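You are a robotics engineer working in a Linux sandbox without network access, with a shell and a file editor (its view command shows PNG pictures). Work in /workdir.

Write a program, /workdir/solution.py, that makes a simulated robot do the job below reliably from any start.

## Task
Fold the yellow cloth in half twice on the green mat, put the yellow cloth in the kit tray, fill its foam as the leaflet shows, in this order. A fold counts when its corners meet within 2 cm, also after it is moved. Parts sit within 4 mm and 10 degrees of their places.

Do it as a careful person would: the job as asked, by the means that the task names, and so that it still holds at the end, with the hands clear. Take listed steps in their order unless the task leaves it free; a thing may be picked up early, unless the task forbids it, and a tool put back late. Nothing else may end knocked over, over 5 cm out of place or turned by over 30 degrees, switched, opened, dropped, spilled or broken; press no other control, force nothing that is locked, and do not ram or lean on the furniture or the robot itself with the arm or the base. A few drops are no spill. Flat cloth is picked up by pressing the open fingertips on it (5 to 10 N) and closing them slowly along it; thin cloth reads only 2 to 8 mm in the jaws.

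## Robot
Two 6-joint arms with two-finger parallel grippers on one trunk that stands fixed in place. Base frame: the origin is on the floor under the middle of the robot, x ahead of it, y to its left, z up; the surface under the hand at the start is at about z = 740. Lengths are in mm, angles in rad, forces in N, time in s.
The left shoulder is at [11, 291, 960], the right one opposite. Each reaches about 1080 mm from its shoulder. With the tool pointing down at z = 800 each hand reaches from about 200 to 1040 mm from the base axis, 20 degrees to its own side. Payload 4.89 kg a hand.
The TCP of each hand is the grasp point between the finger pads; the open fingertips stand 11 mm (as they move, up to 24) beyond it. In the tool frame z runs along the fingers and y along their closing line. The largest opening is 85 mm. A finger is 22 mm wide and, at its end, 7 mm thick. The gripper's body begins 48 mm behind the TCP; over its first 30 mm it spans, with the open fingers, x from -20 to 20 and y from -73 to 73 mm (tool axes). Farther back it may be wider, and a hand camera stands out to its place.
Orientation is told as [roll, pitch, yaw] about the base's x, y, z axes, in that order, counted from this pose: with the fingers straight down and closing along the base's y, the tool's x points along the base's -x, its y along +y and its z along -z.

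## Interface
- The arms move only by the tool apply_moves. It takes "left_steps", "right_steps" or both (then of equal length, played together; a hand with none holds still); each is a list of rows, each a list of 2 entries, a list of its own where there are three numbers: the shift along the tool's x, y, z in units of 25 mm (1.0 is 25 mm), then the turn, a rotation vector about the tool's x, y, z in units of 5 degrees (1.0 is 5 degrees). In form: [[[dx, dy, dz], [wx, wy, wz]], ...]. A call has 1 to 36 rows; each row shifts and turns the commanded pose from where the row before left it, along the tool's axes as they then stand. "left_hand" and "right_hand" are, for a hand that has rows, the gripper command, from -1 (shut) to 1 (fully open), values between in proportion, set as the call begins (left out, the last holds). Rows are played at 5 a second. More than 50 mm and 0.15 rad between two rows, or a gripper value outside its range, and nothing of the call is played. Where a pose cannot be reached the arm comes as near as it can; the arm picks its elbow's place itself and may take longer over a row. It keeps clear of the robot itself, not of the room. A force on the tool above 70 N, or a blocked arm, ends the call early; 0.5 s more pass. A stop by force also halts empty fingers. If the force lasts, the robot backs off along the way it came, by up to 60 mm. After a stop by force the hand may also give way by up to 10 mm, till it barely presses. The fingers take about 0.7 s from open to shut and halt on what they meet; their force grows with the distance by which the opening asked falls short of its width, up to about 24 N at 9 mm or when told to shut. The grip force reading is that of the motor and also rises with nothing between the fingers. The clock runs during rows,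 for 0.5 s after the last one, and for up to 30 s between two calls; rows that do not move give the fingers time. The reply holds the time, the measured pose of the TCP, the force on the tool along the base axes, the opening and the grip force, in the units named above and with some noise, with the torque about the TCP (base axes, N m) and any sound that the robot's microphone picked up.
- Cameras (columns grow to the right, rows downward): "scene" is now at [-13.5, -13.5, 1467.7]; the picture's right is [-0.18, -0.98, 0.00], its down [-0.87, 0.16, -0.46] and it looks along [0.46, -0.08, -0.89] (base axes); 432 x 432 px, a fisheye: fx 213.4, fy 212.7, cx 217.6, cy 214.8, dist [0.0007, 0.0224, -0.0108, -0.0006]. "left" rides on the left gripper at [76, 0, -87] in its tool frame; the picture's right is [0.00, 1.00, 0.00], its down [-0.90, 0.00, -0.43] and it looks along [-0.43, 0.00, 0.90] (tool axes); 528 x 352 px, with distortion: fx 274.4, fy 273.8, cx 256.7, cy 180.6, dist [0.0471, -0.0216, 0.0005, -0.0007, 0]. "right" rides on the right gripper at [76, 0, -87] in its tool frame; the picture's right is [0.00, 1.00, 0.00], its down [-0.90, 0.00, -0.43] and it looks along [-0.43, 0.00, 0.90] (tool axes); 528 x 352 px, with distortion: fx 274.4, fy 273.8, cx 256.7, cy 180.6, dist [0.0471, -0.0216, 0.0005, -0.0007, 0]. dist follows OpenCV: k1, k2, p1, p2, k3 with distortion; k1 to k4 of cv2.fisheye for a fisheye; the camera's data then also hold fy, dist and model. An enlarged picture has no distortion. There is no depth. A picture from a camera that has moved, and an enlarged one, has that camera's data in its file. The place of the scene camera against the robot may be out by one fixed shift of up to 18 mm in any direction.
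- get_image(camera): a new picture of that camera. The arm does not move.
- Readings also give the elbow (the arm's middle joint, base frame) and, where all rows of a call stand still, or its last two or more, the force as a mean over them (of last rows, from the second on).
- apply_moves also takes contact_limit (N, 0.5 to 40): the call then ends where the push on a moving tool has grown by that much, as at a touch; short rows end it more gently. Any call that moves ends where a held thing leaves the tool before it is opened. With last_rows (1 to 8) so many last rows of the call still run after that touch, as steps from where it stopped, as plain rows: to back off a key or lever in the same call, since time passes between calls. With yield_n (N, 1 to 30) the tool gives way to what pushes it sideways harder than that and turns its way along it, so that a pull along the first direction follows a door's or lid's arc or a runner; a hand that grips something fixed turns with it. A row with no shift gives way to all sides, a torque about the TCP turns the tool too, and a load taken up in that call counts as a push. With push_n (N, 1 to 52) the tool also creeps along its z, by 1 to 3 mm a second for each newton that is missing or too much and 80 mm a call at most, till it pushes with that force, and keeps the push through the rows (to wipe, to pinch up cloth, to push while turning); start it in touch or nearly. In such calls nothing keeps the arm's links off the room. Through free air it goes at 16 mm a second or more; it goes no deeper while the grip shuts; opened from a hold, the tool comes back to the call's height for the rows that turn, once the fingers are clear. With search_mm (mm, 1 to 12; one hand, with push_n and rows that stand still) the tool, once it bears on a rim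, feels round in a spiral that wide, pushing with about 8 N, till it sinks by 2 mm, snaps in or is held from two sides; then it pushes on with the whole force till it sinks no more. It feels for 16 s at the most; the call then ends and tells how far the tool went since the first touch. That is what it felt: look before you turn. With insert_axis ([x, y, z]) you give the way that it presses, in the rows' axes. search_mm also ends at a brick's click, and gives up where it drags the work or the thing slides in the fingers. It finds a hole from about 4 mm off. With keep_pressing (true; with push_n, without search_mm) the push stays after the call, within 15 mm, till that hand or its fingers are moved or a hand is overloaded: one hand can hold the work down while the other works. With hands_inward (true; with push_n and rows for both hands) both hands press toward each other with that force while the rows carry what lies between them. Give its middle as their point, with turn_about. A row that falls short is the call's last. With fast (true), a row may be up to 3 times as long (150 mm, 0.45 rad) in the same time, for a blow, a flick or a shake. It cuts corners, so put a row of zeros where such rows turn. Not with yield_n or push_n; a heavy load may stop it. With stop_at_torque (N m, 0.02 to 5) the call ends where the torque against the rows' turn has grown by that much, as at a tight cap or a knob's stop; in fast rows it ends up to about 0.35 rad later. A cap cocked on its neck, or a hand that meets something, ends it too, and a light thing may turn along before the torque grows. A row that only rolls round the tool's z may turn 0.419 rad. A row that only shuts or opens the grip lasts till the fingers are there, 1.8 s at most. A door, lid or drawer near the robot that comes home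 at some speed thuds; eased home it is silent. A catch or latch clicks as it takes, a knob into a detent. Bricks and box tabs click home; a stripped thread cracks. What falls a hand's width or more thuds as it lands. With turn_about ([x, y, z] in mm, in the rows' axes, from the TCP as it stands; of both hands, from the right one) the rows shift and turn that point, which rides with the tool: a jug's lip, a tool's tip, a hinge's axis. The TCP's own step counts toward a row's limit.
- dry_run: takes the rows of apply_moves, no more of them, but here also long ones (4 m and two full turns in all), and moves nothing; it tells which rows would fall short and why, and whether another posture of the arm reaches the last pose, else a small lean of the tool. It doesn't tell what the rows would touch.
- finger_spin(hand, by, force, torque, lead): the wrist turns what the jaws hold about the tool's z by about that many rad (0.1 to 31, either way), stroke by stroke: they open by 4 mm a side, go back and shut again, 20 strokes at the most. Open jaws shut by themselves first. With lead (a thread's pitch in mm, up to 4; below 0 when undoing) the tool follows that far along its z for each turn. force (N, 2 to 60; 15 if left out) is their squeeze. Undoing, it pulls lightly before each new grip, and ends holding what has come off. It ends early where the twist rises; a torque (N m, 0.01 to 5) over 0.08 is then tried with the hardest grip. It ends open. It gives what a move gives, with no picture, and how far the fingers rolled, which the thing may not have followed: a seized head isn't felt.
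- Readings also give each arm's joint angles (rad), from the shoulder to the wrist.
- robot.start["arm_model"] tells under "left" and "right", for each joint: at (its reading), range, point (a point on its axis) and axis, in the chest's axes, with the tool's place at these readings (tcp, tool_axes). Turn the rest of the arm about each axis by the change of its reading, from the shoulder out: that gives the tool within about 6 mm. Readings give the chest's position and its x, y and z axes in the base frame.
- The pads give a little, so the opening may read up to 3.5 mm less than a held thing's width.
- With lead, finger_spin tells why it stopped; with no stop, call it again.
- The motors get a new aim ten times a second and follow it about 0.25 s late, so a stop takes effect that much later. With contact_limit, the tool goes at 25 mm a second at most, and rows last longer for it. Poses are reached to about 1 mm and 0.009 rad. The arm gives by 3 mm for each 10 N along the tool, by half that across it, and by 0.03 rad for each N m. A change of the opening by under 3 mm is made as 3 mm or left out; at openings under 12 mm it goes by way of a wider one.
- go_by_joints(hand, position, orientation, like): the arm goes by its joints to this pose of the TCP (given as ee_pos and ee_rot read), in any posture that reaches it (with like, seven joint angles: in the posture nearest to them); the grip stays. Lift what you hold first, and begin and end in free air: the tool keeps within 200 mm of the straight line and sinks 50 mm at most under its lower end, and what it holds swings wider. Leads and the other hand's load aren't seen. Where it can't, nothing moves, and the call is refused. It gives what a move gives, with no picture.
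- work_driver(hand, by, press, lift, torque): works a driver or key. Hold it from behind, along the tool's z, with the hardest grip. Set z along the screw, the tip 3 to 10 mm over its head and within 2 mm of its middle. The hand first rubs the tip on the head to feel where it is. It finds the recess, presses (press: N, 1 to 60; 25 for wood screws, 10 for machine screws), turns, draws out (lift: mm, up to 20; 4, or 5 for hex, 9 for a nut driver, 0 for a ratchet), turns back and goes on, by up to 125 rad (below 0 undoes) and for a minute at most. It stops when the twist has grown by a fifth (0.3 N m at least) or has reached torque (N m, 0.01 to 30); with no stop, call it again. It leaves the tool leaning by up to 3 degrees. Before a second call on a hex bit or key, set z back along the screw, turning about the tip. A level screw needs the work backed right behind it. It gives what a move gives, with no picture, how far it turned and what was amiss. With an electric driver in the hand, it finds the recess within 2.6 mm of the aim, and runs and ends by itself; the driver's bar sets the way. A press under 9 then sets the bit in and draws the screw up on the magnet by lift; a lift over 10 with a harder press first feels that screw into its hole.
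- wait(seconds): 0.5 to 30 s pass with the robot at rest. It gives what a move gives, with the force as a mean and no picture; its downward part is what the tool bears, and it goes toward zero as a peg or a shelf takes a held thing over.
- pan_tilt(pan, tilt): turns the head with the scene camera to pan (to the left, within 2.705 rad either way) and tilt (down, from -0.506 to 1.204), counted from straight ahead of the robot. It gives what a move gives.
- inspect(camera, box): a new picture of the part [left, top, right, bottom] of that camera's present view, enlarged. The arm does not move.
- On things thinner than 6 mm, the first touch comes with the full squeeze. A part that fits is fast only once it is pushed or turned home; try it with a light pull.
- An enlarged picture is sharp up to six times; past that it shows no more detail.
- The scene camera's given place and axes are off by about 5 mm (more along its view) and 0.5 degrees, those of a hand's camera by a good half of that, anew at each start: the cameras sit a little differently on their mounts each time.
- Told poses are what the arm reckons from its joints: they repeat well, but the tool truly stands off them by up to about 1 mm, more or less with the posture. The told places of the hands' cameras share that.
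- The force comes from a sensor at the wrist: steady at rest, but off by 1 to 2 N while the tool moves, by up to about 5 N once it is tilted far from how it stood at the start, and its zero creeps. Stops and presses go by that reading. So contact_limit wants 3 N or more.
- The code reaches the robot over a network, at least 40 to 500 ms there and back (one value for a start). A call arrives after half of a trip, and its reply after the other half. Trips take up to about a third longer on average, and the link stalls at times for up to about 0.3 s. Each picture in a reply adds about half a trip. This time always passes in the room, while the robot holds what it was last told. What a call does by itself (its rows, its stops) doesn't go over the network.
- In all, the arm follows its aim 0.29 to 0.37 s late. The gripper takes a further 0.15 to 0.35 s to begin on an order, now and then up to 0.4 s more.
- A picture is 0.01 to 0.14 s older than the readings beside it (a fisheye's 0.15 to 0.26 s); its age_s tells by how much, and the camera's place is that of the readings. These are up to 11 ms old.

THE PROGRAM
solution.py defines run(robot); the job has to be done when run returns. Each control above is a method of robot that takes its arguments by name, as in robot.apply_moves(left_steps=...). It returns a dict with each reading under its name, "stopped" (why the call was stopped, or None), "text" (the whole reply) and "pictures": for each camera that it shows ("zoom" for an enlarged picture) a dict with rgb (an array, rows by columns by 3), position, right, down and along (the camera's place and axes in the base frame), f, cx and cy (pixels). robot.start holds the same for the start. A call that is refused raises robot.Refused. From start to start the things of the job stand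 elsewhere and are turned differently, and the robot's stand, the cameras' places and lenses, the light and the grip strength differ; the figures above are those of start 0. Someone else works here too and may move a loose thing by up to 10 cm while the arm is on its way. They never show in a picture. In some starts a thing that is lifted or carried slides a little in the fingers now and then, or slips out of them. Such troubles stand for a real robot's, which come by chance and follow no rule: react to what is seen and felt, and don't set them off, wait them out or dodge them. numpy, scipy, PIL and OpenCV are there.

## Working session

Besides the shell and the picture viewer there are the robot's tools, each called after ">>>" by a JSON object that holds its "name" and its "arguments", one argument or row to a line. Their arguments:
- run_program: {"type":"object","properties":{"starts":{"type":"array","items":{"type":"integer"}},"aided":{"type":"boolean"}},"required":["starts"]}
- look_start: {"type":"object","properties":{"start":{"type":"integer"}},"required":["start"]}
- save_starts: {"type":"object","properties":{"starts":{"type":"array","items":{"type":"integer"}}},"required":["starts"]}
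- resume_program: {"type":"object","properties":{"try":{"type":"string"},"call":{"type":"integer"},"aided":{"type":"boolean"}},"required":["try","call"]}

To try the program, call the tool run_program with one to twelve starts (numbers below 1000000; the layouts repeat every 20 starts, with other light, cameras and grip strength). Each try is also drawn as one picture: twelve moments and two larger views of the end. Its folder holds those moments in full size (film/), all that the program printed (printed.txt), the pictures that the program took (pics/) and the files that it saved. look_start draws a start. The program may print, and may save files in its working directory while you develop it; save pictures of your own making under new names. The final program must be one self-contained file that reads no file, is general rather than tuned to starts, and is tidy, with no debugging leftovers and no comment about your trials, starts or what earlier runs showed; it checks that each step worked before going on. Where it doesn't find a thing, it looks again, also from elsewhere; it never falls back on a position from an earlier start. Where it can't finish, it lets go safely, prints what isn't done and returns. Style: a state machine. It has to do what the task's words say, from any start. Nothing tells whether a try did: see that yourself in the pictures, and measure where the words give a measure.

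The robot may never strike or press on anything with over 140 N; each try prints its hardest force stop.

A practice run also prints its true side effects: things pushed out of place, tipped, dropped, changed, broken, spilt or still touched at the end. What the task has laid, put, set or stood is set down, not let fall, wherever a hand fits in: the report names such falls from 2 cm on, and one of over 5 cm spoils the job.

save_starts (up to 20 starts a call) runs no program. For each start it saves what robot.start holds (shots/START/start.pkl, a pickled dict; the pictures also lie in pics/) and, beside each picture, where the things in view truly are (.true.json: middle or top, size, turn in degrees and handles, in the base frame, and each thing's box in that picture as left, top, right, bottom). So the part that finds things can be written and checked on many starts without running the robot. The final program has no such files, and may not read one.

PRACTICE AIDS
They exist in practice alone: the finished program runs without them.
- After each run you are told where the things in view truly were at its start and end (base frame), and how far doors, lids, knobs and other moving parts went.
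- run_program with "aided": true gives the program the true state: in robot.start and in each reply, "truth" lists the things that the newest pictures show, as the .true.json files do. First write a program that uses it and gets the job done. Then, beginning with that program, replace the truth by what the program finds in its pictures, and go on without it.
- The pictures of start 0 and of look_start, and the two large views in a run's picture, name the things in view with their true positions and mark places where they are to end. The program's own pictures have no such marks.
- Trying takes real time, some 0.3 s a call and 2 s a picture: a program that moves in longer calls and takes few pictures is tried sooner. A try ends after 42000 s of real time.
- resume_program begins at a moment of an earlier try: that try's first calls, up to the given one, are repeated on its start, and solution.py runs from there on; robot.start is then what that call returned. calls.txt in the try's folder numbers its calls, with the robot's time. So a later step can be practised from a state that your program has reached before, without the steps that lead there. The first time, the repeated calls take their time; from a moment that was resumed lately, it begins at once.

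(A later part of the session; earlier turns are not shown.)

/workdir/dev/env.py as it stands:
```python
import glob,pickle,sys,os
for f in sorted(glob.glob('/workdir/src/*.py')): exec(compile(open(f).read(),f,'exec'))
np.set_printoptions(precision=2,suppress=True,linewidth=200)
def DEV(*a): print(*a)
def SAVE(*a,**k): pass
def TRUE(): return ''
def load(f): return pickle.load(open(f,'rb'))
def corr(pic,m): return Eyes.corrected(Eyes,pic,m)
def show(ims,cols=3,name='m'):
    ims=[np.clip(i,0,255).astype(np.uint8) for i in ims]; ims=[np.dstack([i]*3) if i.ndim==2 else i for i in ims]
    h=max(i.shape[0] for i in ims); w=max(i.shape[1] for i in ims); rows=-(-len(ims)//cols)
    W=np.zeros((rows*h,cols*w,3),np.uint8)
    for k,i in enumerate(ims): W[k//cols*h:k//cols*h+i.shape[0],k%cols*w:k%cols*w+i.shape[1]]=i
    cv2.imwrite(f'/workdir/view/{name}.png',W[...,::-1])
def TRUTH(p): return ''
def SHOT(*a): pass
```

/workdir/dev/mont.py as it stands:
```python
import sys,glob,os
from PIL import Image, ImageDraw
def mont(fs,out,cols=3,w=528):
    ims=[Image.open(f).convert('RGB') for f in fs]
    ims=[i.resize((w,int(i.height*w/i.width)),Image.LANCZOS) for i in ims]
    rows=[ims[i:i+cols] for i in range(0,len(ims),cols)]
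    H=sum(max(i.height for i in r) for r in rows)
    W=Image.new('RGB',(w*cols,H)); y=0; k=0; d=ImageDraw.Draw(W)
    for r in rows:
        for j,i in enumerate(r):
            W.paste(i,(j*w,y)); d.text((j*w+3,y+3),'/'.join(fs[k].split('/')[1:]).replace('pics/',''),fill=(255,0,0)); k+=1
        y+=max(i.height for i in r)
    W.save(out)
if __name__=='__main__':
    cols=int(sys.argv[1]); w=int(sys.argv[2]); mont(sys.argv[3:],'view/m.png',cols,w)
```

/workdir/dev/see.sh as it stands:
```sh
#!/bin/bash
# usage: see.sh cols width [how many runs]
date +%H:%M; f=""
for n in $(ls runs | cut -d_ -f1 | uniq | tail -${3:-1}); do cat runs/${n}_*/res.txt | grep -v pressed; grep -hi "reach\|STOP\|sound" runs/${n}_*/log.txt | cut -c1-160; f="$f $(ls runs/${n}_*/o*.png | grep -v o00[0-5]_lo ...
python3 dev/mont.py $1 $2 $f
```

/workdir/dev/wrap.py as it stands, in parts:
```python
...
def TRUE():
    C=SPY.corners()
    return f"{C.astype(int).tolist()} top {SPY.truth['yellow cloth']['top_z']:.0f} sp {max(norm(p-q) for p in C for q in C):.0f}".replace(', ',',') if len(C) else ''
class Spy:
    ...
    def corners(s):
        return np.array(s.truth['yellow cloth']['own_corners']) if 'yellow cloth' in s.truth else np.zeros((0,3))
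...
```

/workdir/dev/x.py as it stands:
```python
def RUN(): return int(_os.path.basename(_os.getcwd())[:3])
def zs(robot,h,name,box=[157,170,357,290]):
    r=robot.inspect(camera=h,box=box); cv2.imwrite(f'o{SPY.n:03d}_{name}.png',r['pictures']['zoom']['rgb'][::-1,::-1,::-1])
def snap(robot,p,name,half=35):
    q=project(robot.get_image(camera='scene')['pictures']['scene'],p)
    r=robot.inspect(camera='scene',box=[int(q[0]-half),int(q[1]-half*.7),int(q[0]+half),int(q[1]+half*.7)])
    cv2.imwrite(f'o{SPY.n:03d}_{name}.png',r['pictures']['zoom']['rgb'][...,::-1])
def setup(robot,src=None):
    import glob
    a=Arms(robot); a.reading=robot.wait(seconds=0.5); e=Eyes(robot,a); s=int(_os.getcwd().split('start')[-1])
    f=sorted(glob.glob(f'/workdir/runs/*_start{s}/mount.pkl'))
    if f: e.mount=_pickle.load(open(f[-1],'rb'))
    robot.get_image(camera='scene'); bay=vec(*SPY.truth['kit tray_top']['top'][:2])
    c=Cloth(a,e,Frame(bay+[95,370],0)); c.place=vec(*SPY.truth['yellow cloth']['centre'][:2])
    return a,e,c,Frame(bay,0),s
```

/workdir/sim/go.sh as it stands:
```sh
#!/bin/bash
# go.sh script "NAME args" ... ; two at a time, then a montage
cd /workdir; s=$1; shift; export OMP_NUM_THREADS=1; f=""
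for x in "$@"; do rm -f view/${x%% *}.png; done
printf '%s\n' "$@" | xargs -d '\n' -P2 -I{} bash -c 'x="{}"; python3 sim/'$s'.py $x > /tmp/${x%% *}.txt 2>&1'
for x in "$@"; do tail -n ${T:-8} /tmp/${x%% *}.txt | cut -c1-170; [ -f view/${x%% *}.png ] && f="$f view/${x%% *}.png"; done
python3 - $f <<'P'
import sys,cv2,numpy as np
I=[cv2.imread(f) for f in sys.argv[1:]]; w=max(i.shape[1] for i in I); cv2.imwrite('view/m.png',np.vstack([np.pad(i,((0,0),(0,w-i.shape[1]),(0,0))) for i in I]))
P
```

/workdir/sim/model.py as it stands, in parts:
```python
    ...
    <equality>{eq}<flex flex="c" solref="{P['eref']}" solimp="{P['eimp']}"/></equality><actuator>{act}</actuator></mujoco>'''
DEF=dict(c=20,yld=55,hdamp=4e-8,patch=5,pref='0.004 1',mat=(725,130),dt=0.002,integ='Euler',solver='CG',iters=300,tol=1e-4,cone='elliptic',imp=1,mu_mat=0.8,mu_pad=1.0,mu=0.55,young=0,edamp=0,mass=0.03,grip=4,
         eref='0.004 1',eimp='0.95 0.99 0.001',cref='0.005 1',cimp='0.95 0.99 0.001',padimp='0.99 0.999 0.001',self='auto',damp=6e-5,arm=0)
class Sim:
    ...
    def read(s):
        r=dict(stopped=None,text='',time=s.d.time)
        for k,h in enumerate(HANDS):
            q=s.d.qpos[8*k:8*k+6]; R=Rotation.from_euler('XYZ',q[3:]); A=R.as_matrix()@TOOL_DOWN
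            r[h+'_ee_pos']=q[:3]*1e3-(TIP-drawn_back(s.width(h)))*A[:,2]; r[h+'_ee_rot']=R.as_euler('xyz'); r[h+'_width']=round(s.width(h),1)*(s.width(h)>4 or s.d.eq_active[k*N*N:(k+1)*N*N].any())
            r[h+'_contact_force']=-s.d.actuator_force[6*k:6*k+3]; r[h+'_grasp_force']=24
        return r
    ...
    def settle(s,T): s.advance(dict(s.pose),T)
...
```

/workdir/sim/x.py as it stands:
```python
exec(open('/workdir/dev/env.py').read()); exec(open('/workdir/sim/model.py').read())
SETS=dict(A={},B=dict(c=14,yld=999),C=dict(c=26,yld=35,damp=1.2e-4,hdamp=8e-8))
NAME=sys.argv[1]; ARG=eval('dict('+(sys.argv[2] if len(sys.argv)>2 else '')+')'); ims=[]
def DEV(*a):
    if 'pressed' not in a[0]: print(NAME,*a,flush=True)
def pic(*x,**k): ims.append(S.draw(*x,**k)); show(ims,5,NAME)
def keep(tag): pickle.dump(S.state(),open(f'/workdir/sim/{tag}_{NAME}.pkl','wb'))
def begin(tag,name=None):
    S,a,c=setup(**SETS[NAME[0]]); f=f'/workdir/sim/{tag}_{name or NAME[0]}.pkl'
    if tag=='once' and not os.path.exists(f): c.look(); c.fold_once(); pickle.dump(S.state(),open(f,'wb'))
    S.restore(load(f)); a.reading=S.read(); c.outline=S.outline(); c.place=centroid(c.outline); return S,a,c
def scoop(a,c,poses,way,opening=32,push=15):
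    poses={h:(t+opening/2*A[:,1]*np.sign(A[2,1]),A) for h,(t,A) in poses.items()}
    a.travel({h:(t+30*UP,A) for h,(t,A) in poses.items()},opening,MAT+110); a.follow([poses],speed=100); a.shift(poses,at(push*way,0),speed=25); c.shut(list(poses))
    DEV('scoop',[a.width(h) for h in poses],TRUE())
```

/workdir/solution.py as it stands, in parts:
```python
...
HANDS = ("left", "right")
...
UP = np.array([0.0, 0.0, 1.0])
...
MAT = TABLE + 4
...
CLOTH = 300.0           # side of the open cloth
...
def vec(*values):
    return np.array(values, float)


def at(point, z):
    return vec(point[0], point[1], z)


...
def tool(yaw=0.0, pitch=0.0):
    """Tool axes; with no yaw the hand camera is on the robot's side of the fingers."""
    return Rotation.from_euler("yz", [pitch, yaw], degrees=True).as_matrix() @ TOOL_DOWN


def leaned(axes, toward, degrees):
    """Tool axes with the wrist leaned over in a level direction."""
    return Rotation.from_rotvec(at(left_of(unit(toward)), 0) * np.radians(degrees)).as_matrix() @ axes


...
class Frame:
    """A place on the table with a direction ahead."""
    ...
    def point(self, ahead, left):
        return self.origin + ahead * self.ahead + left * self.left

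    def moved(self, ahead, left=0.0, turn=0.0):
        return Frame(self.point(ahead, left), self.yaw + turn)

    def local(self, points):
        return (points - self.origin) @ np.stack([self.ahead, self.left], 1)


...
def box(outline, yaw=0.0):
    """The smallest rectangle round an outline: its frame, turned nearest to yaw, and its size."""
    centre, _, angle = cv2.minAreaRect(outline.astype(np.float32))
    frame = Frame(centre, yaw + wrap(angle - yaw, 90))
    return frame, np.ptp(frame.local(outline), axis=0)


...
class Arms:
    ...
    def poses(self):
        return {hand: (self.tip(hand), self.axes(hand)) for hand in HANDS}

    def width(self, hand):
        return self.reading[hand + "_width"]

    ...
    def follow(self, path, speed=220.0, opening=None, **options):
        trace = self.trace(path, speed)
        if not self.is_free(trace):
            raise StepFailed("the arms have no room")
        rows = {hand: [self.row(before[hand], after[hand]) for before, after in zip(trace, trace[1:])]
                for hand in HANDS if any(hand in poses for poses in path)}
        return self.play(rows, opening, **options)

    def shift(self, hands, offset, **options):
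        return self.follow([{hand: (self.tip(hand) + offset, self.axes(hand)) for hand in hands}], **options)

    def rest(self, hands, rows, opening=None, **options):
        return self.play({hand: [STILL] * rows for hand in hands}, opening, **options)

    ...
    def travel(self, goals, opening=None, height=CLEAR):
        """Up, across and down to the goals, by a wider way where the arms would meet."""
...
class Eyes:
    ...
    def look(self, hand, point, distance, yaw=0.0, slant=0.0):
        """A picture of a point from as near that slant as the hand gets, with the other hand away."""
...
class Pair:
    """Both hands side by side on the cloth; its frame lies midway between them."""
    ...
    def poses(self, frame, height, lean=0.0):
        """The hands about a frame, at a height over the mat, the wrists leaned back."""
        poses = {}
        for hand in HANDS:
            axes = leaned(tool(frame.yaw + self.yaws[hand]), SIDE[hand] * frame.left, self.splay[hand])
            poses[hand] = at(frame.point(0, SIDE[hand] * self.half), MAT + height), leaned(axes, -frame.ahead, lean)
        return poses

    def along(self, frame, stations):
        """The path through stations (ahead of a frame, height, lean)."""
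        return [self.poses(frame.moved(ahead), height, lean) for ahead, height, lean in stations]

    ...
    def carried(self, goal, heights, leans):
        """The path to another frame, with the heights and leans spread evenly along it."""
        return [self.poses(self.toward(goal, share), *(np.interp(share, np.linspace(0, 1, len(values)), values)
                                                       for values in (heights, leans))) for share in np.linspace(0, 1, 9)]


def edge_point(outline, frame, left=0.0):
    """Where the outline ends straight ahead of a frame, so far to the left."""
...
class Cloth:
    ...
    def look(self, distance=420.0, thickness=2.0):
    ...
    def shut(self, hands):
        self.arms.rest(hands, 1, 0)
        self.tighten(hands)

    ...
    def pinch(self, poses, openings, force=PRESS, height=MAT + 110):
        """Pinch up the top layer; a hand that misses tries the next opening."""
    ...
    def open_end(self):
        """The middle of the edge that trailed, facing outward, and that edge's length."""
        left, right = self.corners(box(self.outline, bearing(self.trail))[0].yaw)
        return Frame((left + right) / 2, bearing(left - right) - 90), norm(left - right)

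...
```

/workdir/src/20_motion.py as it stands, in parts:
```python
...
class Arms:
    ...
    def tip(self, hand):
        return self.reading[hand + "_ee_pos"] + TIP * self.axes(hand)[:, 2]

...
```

View /workdir/view/m.png

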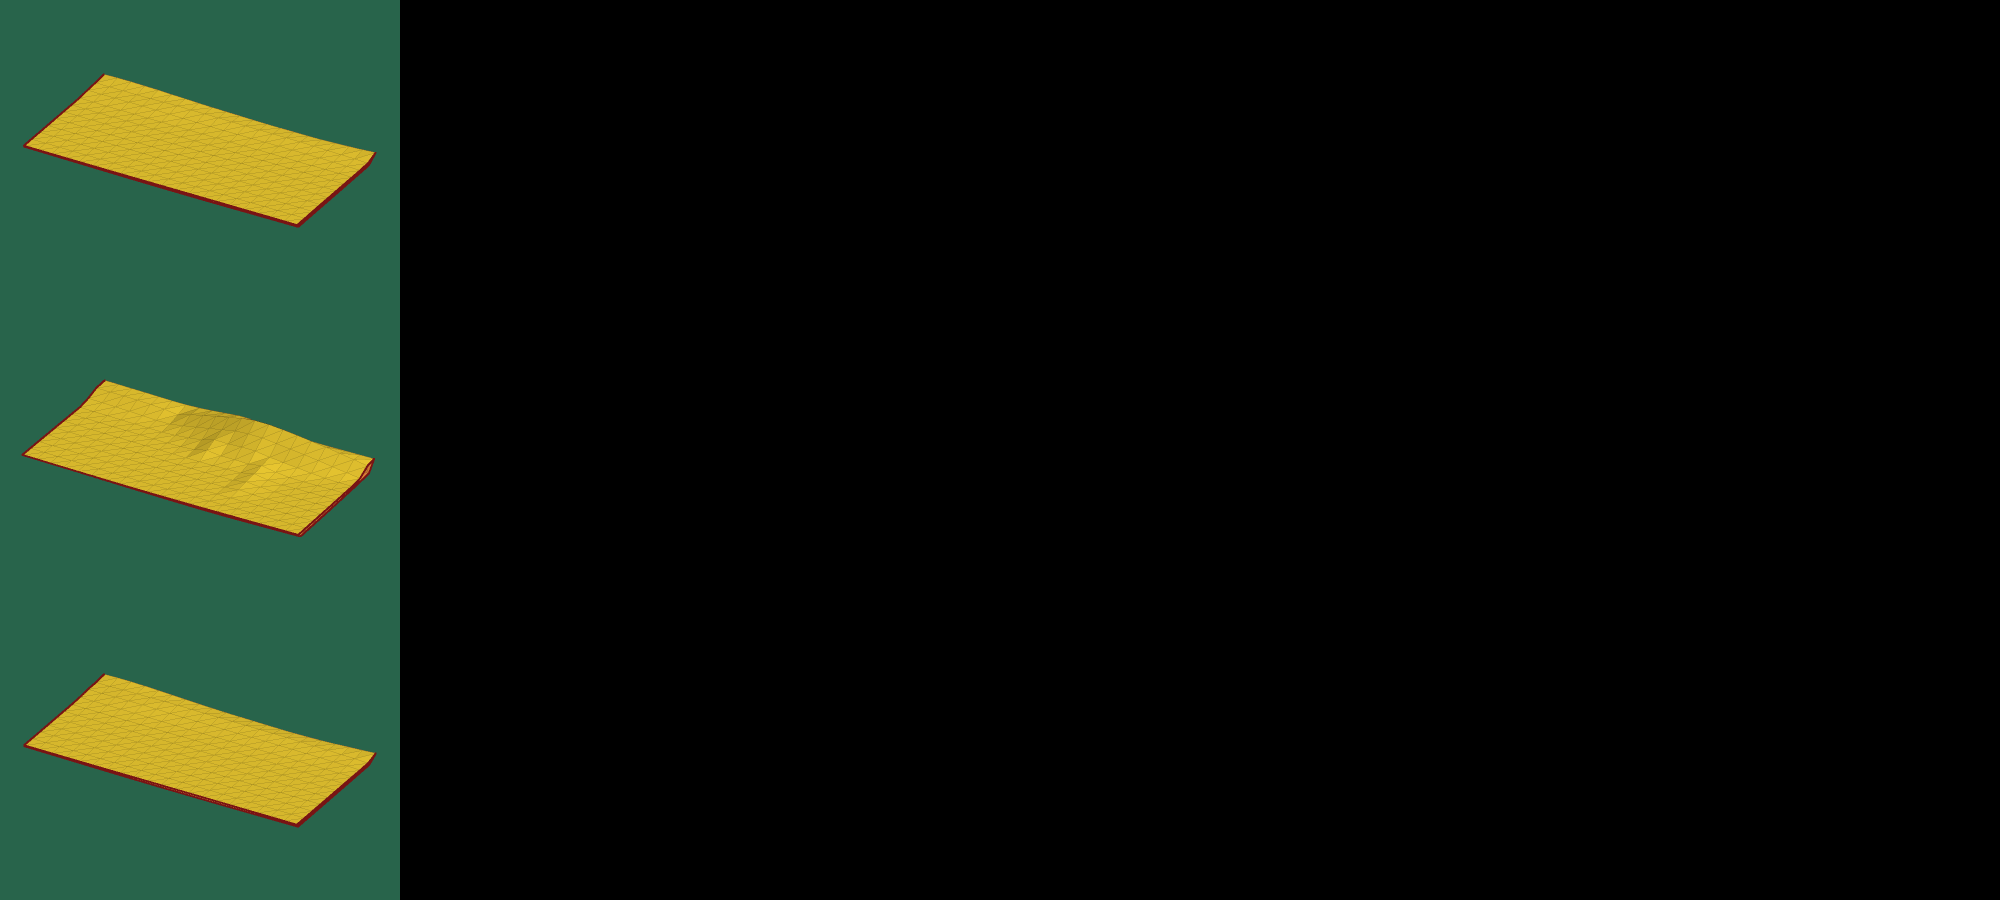

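```bash
cd /workdir && sed -i 's/^NAME=sys.argv/SETS["D"]=dict(c=32,yld=45,damp=1.2e-4,hdamp=8e-8,dt=0.00167); Arms.is_free=lambda *x:True; Arms.can_follow=lambda *x:True\nNAME=sys.argv/' sim/x.py; cp sim/held_C.pkl sim/held_D.pkl; cp sim/once_C.pkl sim/once_D.pkl; sim/go.sh s1 A D
```

```text
A look [182. 272.] [[454,212,45 549,40,45 540,43,47 564,252,45]] top 781 sp 118/213
D look [169. 160.] [[583,38,51 547,36,45 544,35,47 563,46,49]] top 776 sp 21/39
```

View /workdir/view/m.png

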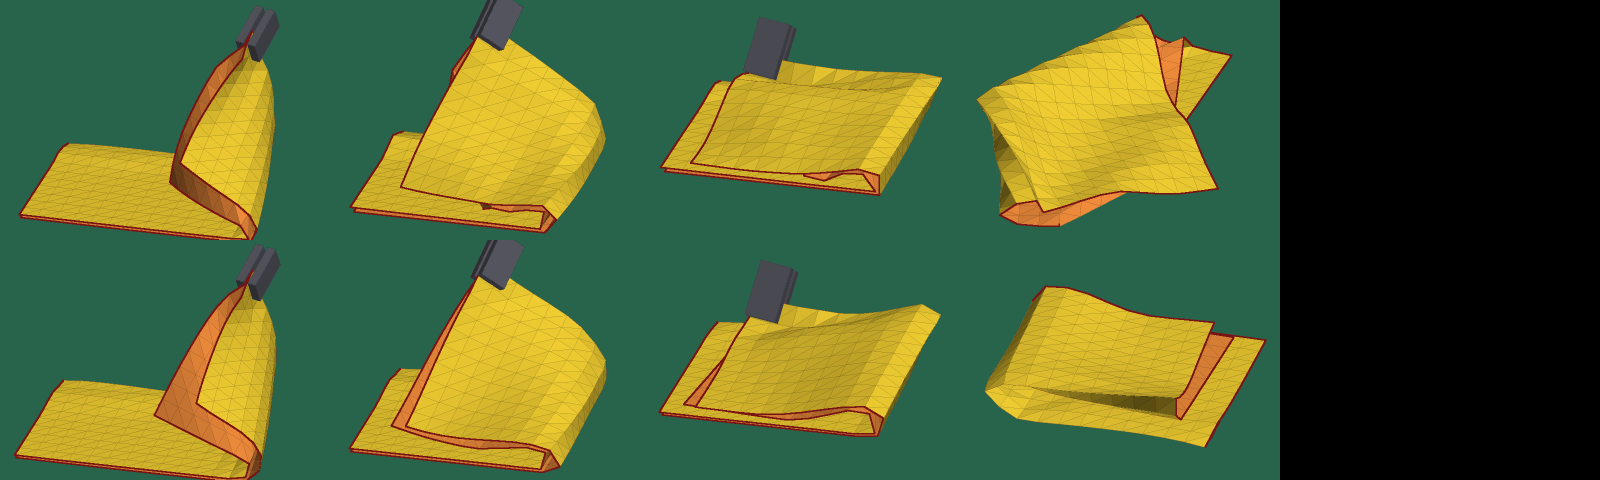

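```bash
cd /workdir
cat > dev/u1.py <<'E'
def run(robot):
    a,e,c,bay,s=setup(robot); c.trail=vec(-1,0); c.look()
    middles=[c.open_end()[0].moved(-CLOTH/2,0,t) for t in (90,-90)]
    pair=Pair(*sorted([edge_point(c.outline,m)-12*m.ahead for m in middles],key=lambda p:-p[1]),yaws=(90,90))
    c.pinch(pair.poses(pair.frame,2),(39,42,45),5); goal=Frame((c.mat.origin[0]-145,c.mat.origin[1]-50),0)
    a.follow([pair.poses(pair.frame,20),pair.poses(pair.frame,175,10)],speed=110); a.follow(pair.carried(goal.moved(235),(175,147),(10,30)),speed=150); a.rest(HANDS,2)
    a.follow(pair.along(goal,((230,137,30),(180,128,30),(140,118,30),(100,106,30),(75,92,30),(45,60,30),(27,25,32),(16,11,35),(0,9,35))),speed=90)
    a.rest(['right'],1,20); a.shift(['right'],vec(-35,0,50),speed=100); a.travel({'right':a.PARK['right']}); P=at(goal.point(60,0),MAT+40); snap(robot,P,'once',55); DEV('once',TRUE())
    path=[{'left':(at(goal.point(0,pair.half*np.cos(u)),MAT+9+128*np.sin(u)+5*u/np.pi),leaned(tool(90-np.degrees(u)),-goal.ahead,35+25*np.sin(u)))} for u in np.linspace(0,np.pi,13)]
    for k in (slice(0,4),slice(4,7),slice(7,10),slice(10,13)):
        a.follow(path[k],speed=110); snap(robot,P,'turn',55); DEV('turn',a.width('left'),TRUE())
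    a.rest(['left'],1,16); a.shift(['left'],vec(-35,0,30),speed=60); c.place=goal.point(60,-75); c.look(300,8)
E
cat src/*.py dev/x.py dev/u1.py dev/wrap.py > solution.py
```

```text
(no output)
```

>>> {"name": "resume_program", "arguments": {
  "try": "102_start15",
  "call": 25,
  "aided": true
}}

```text
start 15: the program ran to its end; ended at 114 s after 40 calls; force stops 0; side effects: none; picture: runs/103_start15/film.png
truly, at the start (base frame, mm): yellow cloth middle [758.0, 174.0, 758.0], its own corners [[750.0, 235.0, 745.0], [679.0, 204.0, 745.0], [842.0, 91.0, 745.0], [882.0, 226.0, 746.0]], 36% lying open; green mat top [725.0, 80.0, 744.0], turned 90.0 degrees; kit tray top [630.0, -290.0, 744.0], turned -90.0 degrees; blue spray bottle middle [612.0, -525.0, 789.0], turned -91.0 degrees; red primer bottle middle [650.0, -459.0, 774.0], turned -43.0 degrees; green wax tube middle [695.0, -547.0, 780.0], turned 94.0 degrees; pocket squeegee middle [559.0, -445.0, 789.0], turned -90.0 degrees; felt block middle [394.0, -405.0, 770.0], turned -21.0 degrees; kit tray middle [680.0, -290.0, 755.0], turned -90.0 degrees; cleaning kit leaflet middle [961.0, -400.0, 873.0], turned -93.0 degrees
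truly, at the end (base frame, mm): yellow cloth middle [631.0, -51.0, 751.0], its own corners [[631.0, -57.0, 752.0], [712.0, -104.0, 753.0], [713.0, -112.0, 753.0], [632.0, -63.0, 747.0]], 26% lying open; green mat top [725.0, 80.0, 744.0], turned 90.0 degrees; kit tray top [630.0, -290.0, 744.0], turned -90.0 degrees; blue spray bottle middle [612.0, -525.0, 789.0], turned -91.0 degrees; red primer bottle middle [650.0, -459.0, 774.0], turned -43.0 degrees; green wax tube middle [695.0, -547.0, 780.0], turned 94.0 degrees; pocket squeegee middle [559.0, -445.0, 789.0], turned -90.0 degrees; felt block middle [394.0, -405.0, 770.0], turned -21.0 degrees; kit tray middle [680.0, -290.0, 755.0], turned -90.0 degrees
```

```bash
cd /workdir && dev/see.sh 3 480 | cut -c1-150
```

```text
22:20
5 look 72358 [255. 306.] -7.0 [[577,188,745],[544,-100,745],[745,-124,751],[772,156,745]] top 767 sp 354
14   take {'left': (2.3, 28.0), 'right': (2.3, 27.5)} [[596,189,745],[560,-103,745],[744,-121,749],[771,156,745]] top 764 sp 344
23 once [[714,180,745],[712,-111,753],[712,-120,752],[708,177,747]] top 764 sp 300
26 turn 2.3 [[655,180,746],[712,-105,753],[713,-112,754],[650,174,753]] top 858 sp 298
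29 turn 2.3 [[665,29,790],[712,-104,753],[713,-112,753],[657,20,788]] top 901 sp 153
32 turn 2.3 [[638,-49,747],[712,-105,753],[713,-112,753],[636,-60,747]] top 861 sp 98
35 turn 2.3 [[631,-57,752],[712,-104,753],[713,-112,753],[632,-63,747]] top 774 sp 99
40 look 22324 [167. 149.] 0.0 [[631,-57,752],[712,-104,753],[713,-112,753],[632,-63,747]] top 774 sp 99
```

View /workdir/view/m.png

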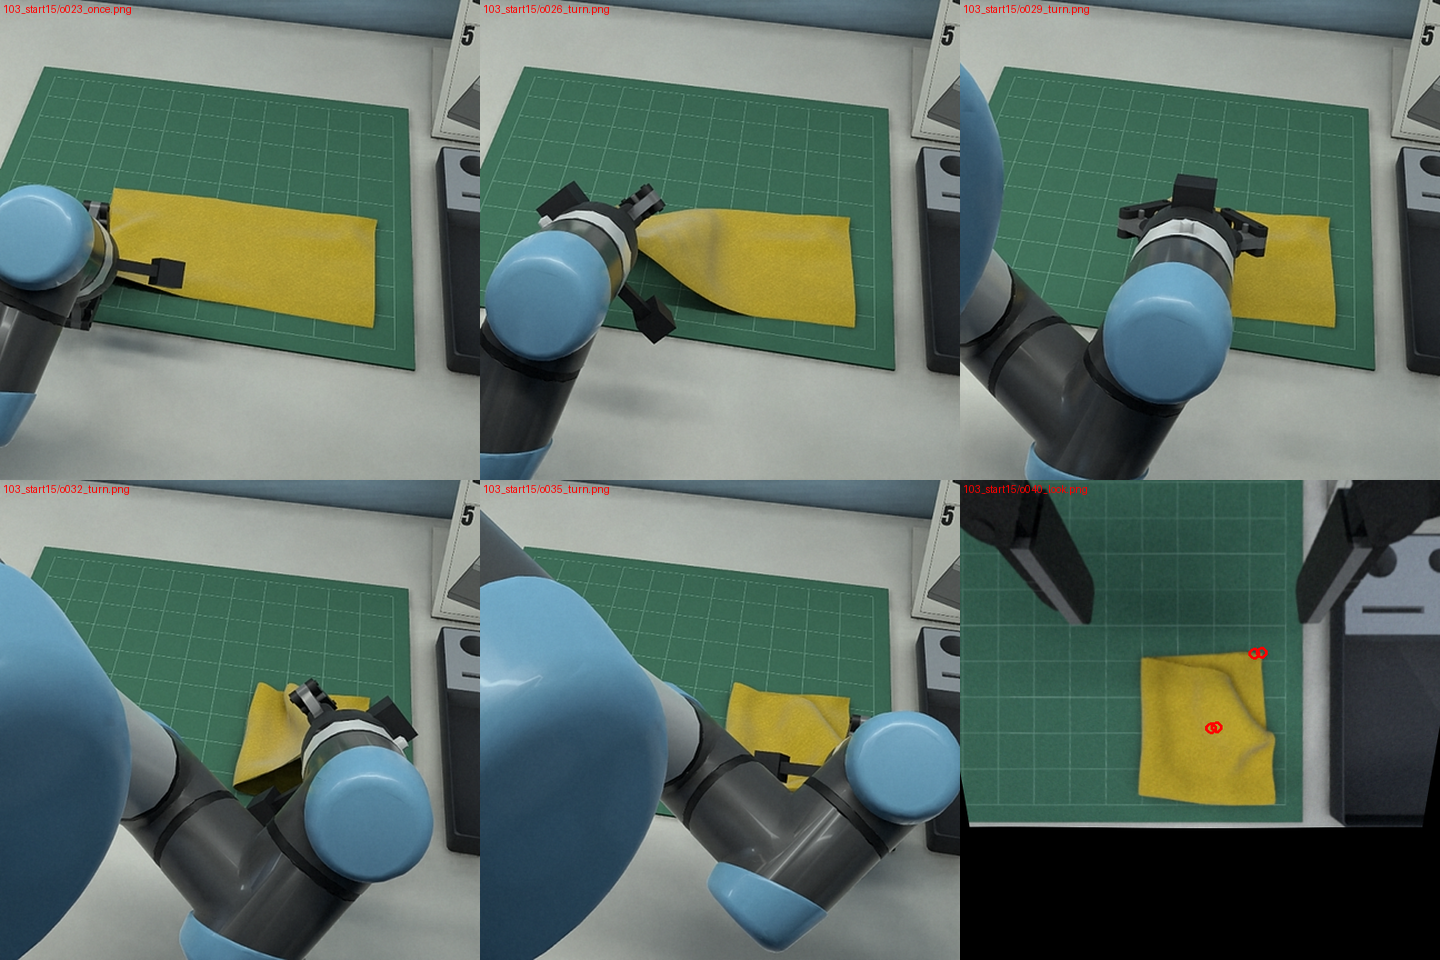

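```bash
cd /workdir; sed -n 45,49p runs/103_start15/calls.txt | cut -c1-80
cat > sim/mk.py <<'E'
exec(open('/workdir/sim/x.py').read()); S,a,c=setup(**SETS[NAME]); c.look()
middles=[c.open_end()[0].moved(-CLOTH/2,0,t) for t in (90,-90)]
pair=Pair(*sorted([edge_point(c.outline,m)-12*m.ahead for m in middles],key=lambda p:-p[1]),yaws=(90,90))
c.pinch(pair.poses(pair.frame,2),(39,42,45),2); goal=Frame((580,30),0)
a.follow([pair.poses(pair.frame,20),pair.poses(pair.frame,175,10)],speed=110); a.follow(pair.carried(goal.moved(235),(175,147),(10,30)),speed=150); a.rest(HANDS,2)
a.follow(pair.along(goal,((230,137,30),(180,128,30),(140,118,30),(100,106,30),(75,92,30),(45,60,30),(27,25,32),(16,11,35),(0,9,35))),speed=90); keep('both')
a.rest(['right'],1,20); a.shift(['right'],vec(-35,0,50),speed=100); a.travel({'right':a.PARK['right']}); DEV('once',TRUE()); keep('held'); pic()
E
cat > sim/s1.py <<'E'
exec(open('/workdir/sim/x.py').read()); S,a,c=begin('held','A'); Z=(320,240); goal=Frame((580,30),0); half=a.tip('left')[1]-30
path=[{'left':(at(goal.point(0,half*np.cos(u)),MAT+9+128*np.sin(u)+5*u/np.pi),leaned(tool(90-np.degrees(u)),-goal.ahead,35+25*np.sin(u)))} for u in np.linspace(0,np.pi,13)]
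for k in (slice(0,4),slice(4,7),slice(7,10),slice(10,13)):
    a.follow(path[k],speed=110); S.settle(1.5); pic(185,50,size=Z); DEV('turn',TRUE())
E
python3 - <<'E'
p='sim/x.py'; s=open(p).read()
s=s.replace("setup(**SETS[NAME[0]])","setup(**{**SETS[NAME[0]],**{k:v for k,v in ARG.items() if k in DEF}})")
open(p,'w').write(s)
p='sim/model.py'; s=open(p).read()
s=s.replace("mat=(725,130)","mat=(725,80)")
open(p,'w').write(s)
E
T=1 sim/go.sh mk A; sim/go.sh s1 A B D "A1 c=10"
```

```text
45 89.7 s apply_moves
46 92.9 s apply_moves
47 93.0 s get_image
48 93.1 s inspect
49 95.6 s apply_moves
A once [[713,180,45 717,-119,45 717,-121,47 715,179,47]] top 765 sp 4/302
A turn [[659,190,53 721,-102,45 722,-103,47 658,189,56]] top 858 sp 4/300
A turn [[670,4,91 723,-94,45 722,-96,47 601,6,65]] top 898 sp 73/160
A turn [[643,-61,49 722,-93,45 721,-97,47 604,-51,49]] top 860 sp 40/126
A turn [[681,-89,49 724,-93,45 725,-96,47 607,-49,49]] top 778 sp 84/127
B turn [[658,191,53 721,-101,45 721,-102,47 657,189,57]] top 858 sp 4/301
B turn [[643,81,83 722,-94,45 721,-96,47 657,65,85]] top 898 sp 21/197
B turn [[666,-87,49 722,-93,45 722,-97,47 619,-75,49]] top 860 sp 49/105
B turn [[710,-90,49 723,-93,45 725,-97,47 651,-71,49]] top 779 sp 62/79
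D turn [[662,187,55 722,-105,45 723,-107,47 663,185,58]] top 858 sp 4/302
D turn [[696,87,141 723,-97,45 724,-99,47 676,-3,99]] top 898 sp 102/211
D turn [[692,-68,69 723,-96,45 722,-100,47 681,-94,60]] top 860 sp 30/49
D turn [[713,-82,49 721,-98,45 721,-105,47 688,-112,49]] top 788 sp 34/39
A1 turn [[656,191,51 721,-103,45 720,-104,47 655,187,54]] top 858 sp 5/302
A1 turn [[627,70,74 721,-95,45 720,-97,47 646,63,80]] top 898 sp 21/194
A1 turn [[663,-90,51 722,-94,45 720,-99,47 655,-98,49]] top 860 sp 12/67
A1 turn [[706,-93,49 723,-94,45 722,-101,47 669,-105,49]] top 779 sp 39/55
```

View /workdir/view/m.png

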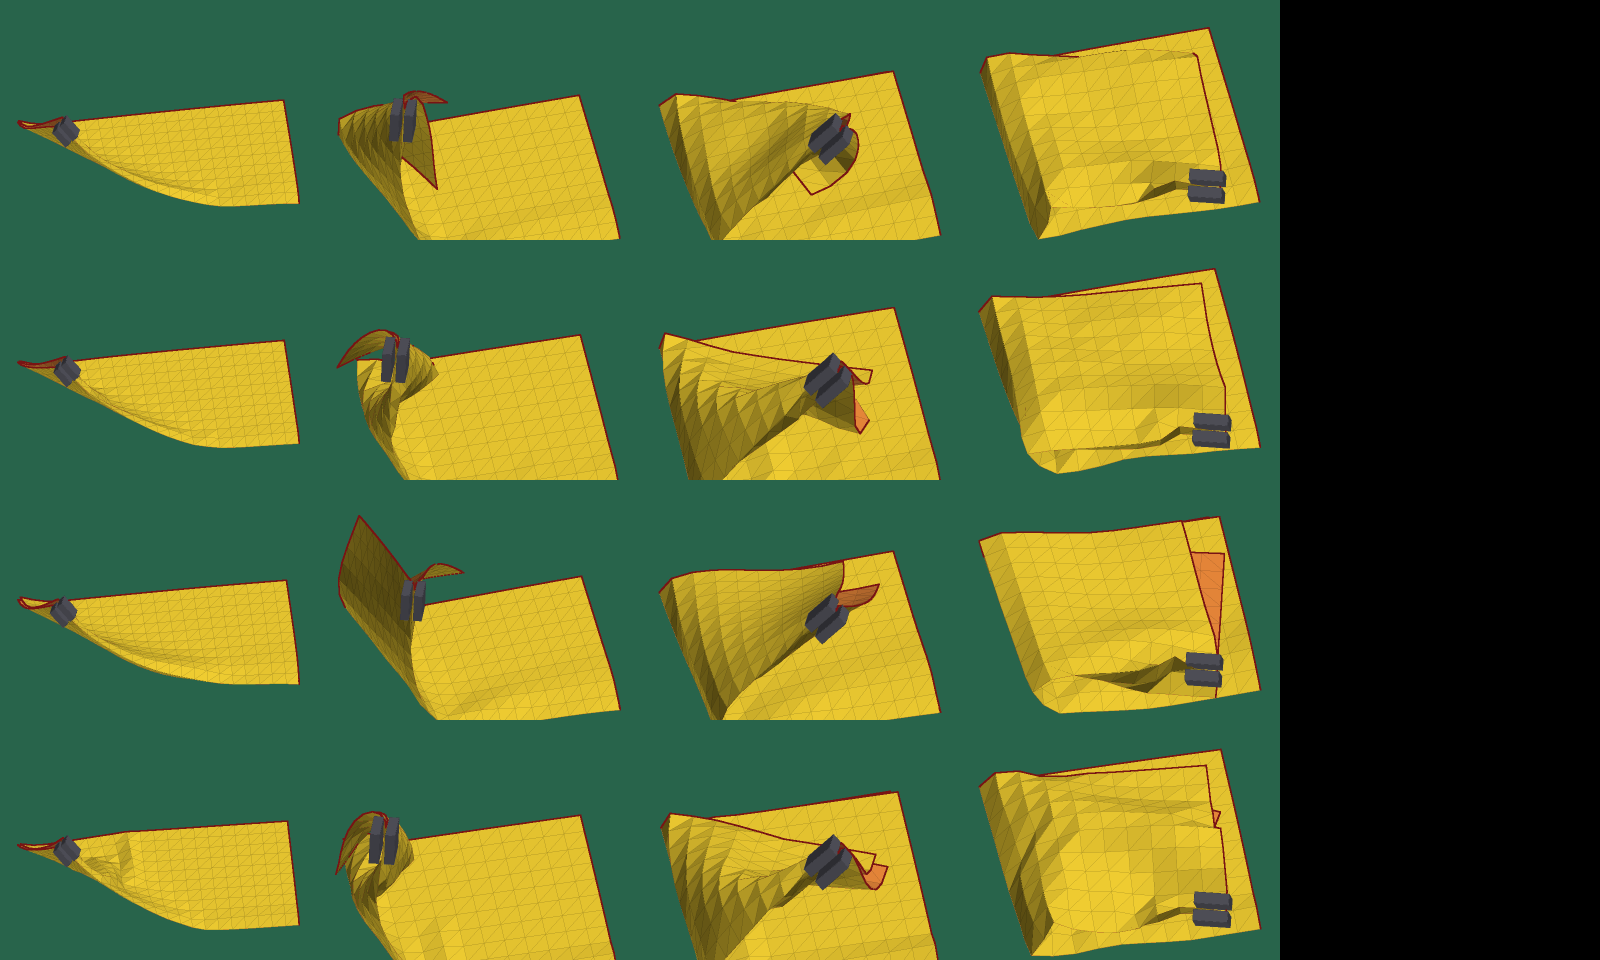

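```bash
cd /workdir && cat > dev/u2.py <<'E'
def run(robot):
    a,e,c,bay,s=setup(robot); c.look(300,8); B=[137,150,377,320]
    frame=box(c.outline,180)[0]; r,l=(frame.local(p)[1] for p in c.corners(frame.yaw,60))
    pair=Pair(edge_point(c.outline,frame,l+28),edge_point(c.outline,frame,r-18),(6,6)); opening=36
    poses={h:(t+opening/2*A[:,1]*np.sign(A[2,1]),A) for h,(t,A) in pair.poses(pair.frame.moved(-10),6.2,35).items()}
    a.travel({h:(t+30*UP,A) for h,(t,A) in poses.items()},opening,MAT+110); a.follow([poses],speed=60); a.shift(HANDS,at(15*pair.frame.ahead,0),speed=25)
    for h in HANDS: zs(robot,h,'in',B)
    c.shut(HANDS); DEV('shut',[a.width(h) for h in HANDS],TRUE())
    for h in HANDS: zs(robot,h,'shut',B)
    goal=Frame(pair.frame.origin+[10,20],0)
    a.follow([pair.poses(pair.frame.moved(30),50,30),pair.poses(pair.frame.moved(80),175,10)],speed=110); a.rest(HANDS,4); DEV('up',TRUE()); snap(robot,at(pair.frame.point(80,0),MAT+80),'hang',45)
    pair.frame=pair.frame.moved(80); a.follow(pair.carried(goal.moved(235),(175,147),(10,30)),speed=150); a.rest(HANDS,2); DEV('hangs',TRUE())
    a.follow(pair.along(goal,((230,137,30),(180,128,30),(140,118,30),(100,106,30),(75,92,30),(45,60,30),(27,25,32),(16,13,35),(0,11,35))),speed=90)
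    a.rest(HANDS,1,20); a.shift(HANDS,vec(-35,0,40),speed=80); c.place=goal.point(60,0); c.look(300,8)
E
cat src/*.py dev/x.py dev/u2.py dev/wrap.py > solution.py
```

```text
(no output)
```

>>> {"name": "resume_program", "arguments": {
  "try": "103_start15",
  "call": 65,
  "aided": true
}}

```text
start 15: the program ran to its end; ended at 149 s after 25 calls; force stops 0; side effects: none; picture: runs/104_start15/film.png
truly, at the start (base frame, mm): yellow cloth middle [758.0, 174.0, 758.0], its own corners [[750.0, 235.0, 745.0], [679.0, 204.0, 745.0], [842.0, 91.0, 745.0], [882.0, 226.0, 746.0]], 36% lying open; green mat top [725.0, 80.0, 744.0], turned 90.0 degrees; kit tray top [630.0, -290.0, 744.0], turned -90.0 degrees; blue spray bottle middle [612.0, -525.0, 789.0], turned -91.0 degrees; red primer bottle middle [650.0, -459.0, 774.0], turned -43.0 degrees; green wax tube middle [695.0, -547.0, 780.0], turned 94.0 degrees; pocket squeegee middle [559.0, -445.0, 789.0], turned -90.0 degrees; felt block middle [394.0, -405.0, 770.0], turned -21.0 degrees; kit tray middle [680.0, -290.0, 755.0], turned -90.0 degrees; cleaning kit leaflet middle [961.0, -400.0, 873.0], turned -93.0 degrees
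truly, at the end (base frame, mm): yellow cloth middle [639.0, -3.0, 756.0], its own corners [[695.0, -101.0, 749.0], [732.0, 38.0, 745.0], [720.0, 16.0, 745.0], [691.0, -103.0, 748.0]], 32% lying open; green mat top [725.0, 80.0, 744.0], turned 90.0 degrees; kit tray top [630.0, -290.0, 744.0], turned -90.0 degrees; blue spray bottle middle [612.0, -525.0, 789.0], turned -91.0 degrees; red primer bottle middle [650.0, -459.0, 774.0], turned -43.0 degrees; green wax tube middle [695.0, -547.0, 780.0], turned 94.0 degrees; pocket squeegee middle [559.0, -445.0, 789.0], turned -90.0 degrees; felt block middle [394.0, -405.0, 770.0], turned -21.0 degrees; kit tray middle [680.0, -290.0, 755.0], turned -90.0 degrees
```

```bash
cd /workdir && dev/see.sh 3 420 | cut -c1-150
```

```text
22:30
5 look 22274 [167. 149.] 0.0 [[631,-57,752],[712,-104,753],[713,-112,753],[632,-63,747]] top 774 sp 99
11 shut [9.2, 2.3] [[631,-57,752],[712,-104,753],[713,-112,753],[632,-63,747]] top 774 sp 99
15 up [[613,-121,786],[641,-37,748],[638,-44,745],[612,-122,796]] top 935 sp 102
19 hangs [[792,-104,761],[719,10,752],[711,7,754],[785,-99,765]] top 903 sp 138
25 look 27301 [193. 182.] 1.1 [[695,-101,749],[732,38,745],[720,16,745],[691,-103,748]] top 780 sp 147
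```

View /workdir/view/m.png

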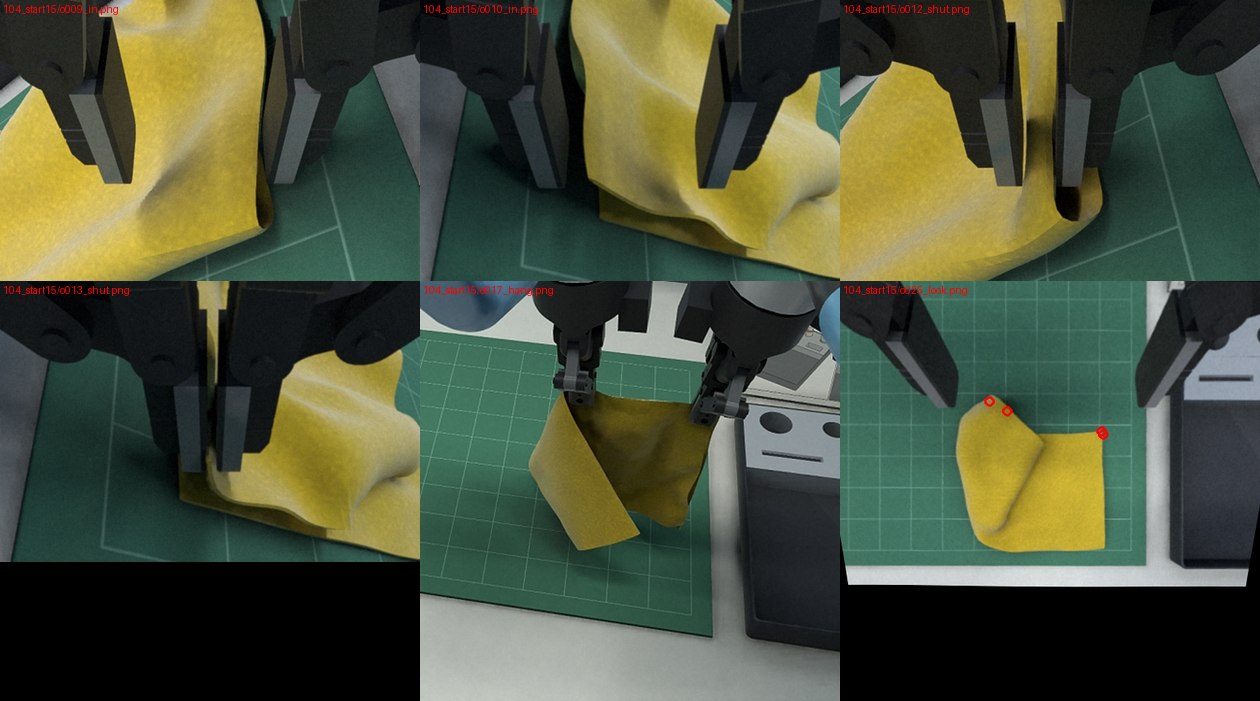

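```bash
cd /workdir
sed -i "s/mu_mat=0.8,mu_pad=1.0,mu=0.55/mu_mat=1.0,mu_pad=1.1,mu=1.0/" sim/model.py
cat > sim/s2.py <<'E'
exec(open('/workdir/sim/x.py').read()); S,a,c=begin('both','A'); Z=(320,240); goal=Frame((580,30),0); half=a.tip('left')[1]-30
pair=Pair(a.tip('left')[:2],a.tip('right')[:2],yaws=(90,90))
a.follow([{'right':pair.poses(goal,5,-25)['right']}],speed=60); a.rest(['right'],1,16); a.shift(['right'],vec(10,0,40),speed=100); a.travel({'right':a.PARK['right']}); pic(-100,12,(590,-110,755),90,size=Z)
path=[{'left':(at(goal.point(10*u/np.pi,half*np.cos(u)),MAT+9+125*np.sin(u)+2*u/np.pi),leaned(tool(90-np.degrees(u)),-goal.ahead,35+25*np.sin(u)-35*(u/np.pi)**4))) for u in np.linspace(0,np.pi,13)]
a.follow(path,speed=110); pic(-100,12,(590,-110,755),90,size=Z)
a.rest(['left'],1,10); a.shift(['left'],vec(0,0,40),speed=80); c.look(); pic(-100,12,(590,-110,755),90,size=Z); pic(-130,30,size=Z); keep('turned')
E
sim/go.sh s2 A C
```

```text
  File "/workdir/sim/s2.py", line 4
    path=[{'left':(at(goal.point(10*u/np.pi,half*np.cos(u)),MAT+9+125*np.sin(u)+2*u/np.pi),leaned(tool(90-np.degrees(u)),-goal.ahead,35+25*np.sin(u)-35*(u/np.pi)**4))) fo
                                                                                                                                                                      ^
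SyntaxError: closing parenthesis ')' does not match opening parenthesis '{'
  File "/workdir/sim/s2.py", line 4
    path=[{'left':(at(goal.point(10*u/np.pi,half*np.cos(u)),MAT+9+125*np.sin(u)+2*u/np.pi),leaned(tool(90-np.degrees(u)),-goal.ahead,35+25*np.sin(u)-35*(u/np.pi)**4))) fo
                                                                                                                                                                      ^
SyntaxError: closing parenthesis ')' does not match opening parenthesis '{'Traceback (most recent call last):
  File "<stdin>", line 2, in <module>
ValueError: max() iterable argument is empty
```

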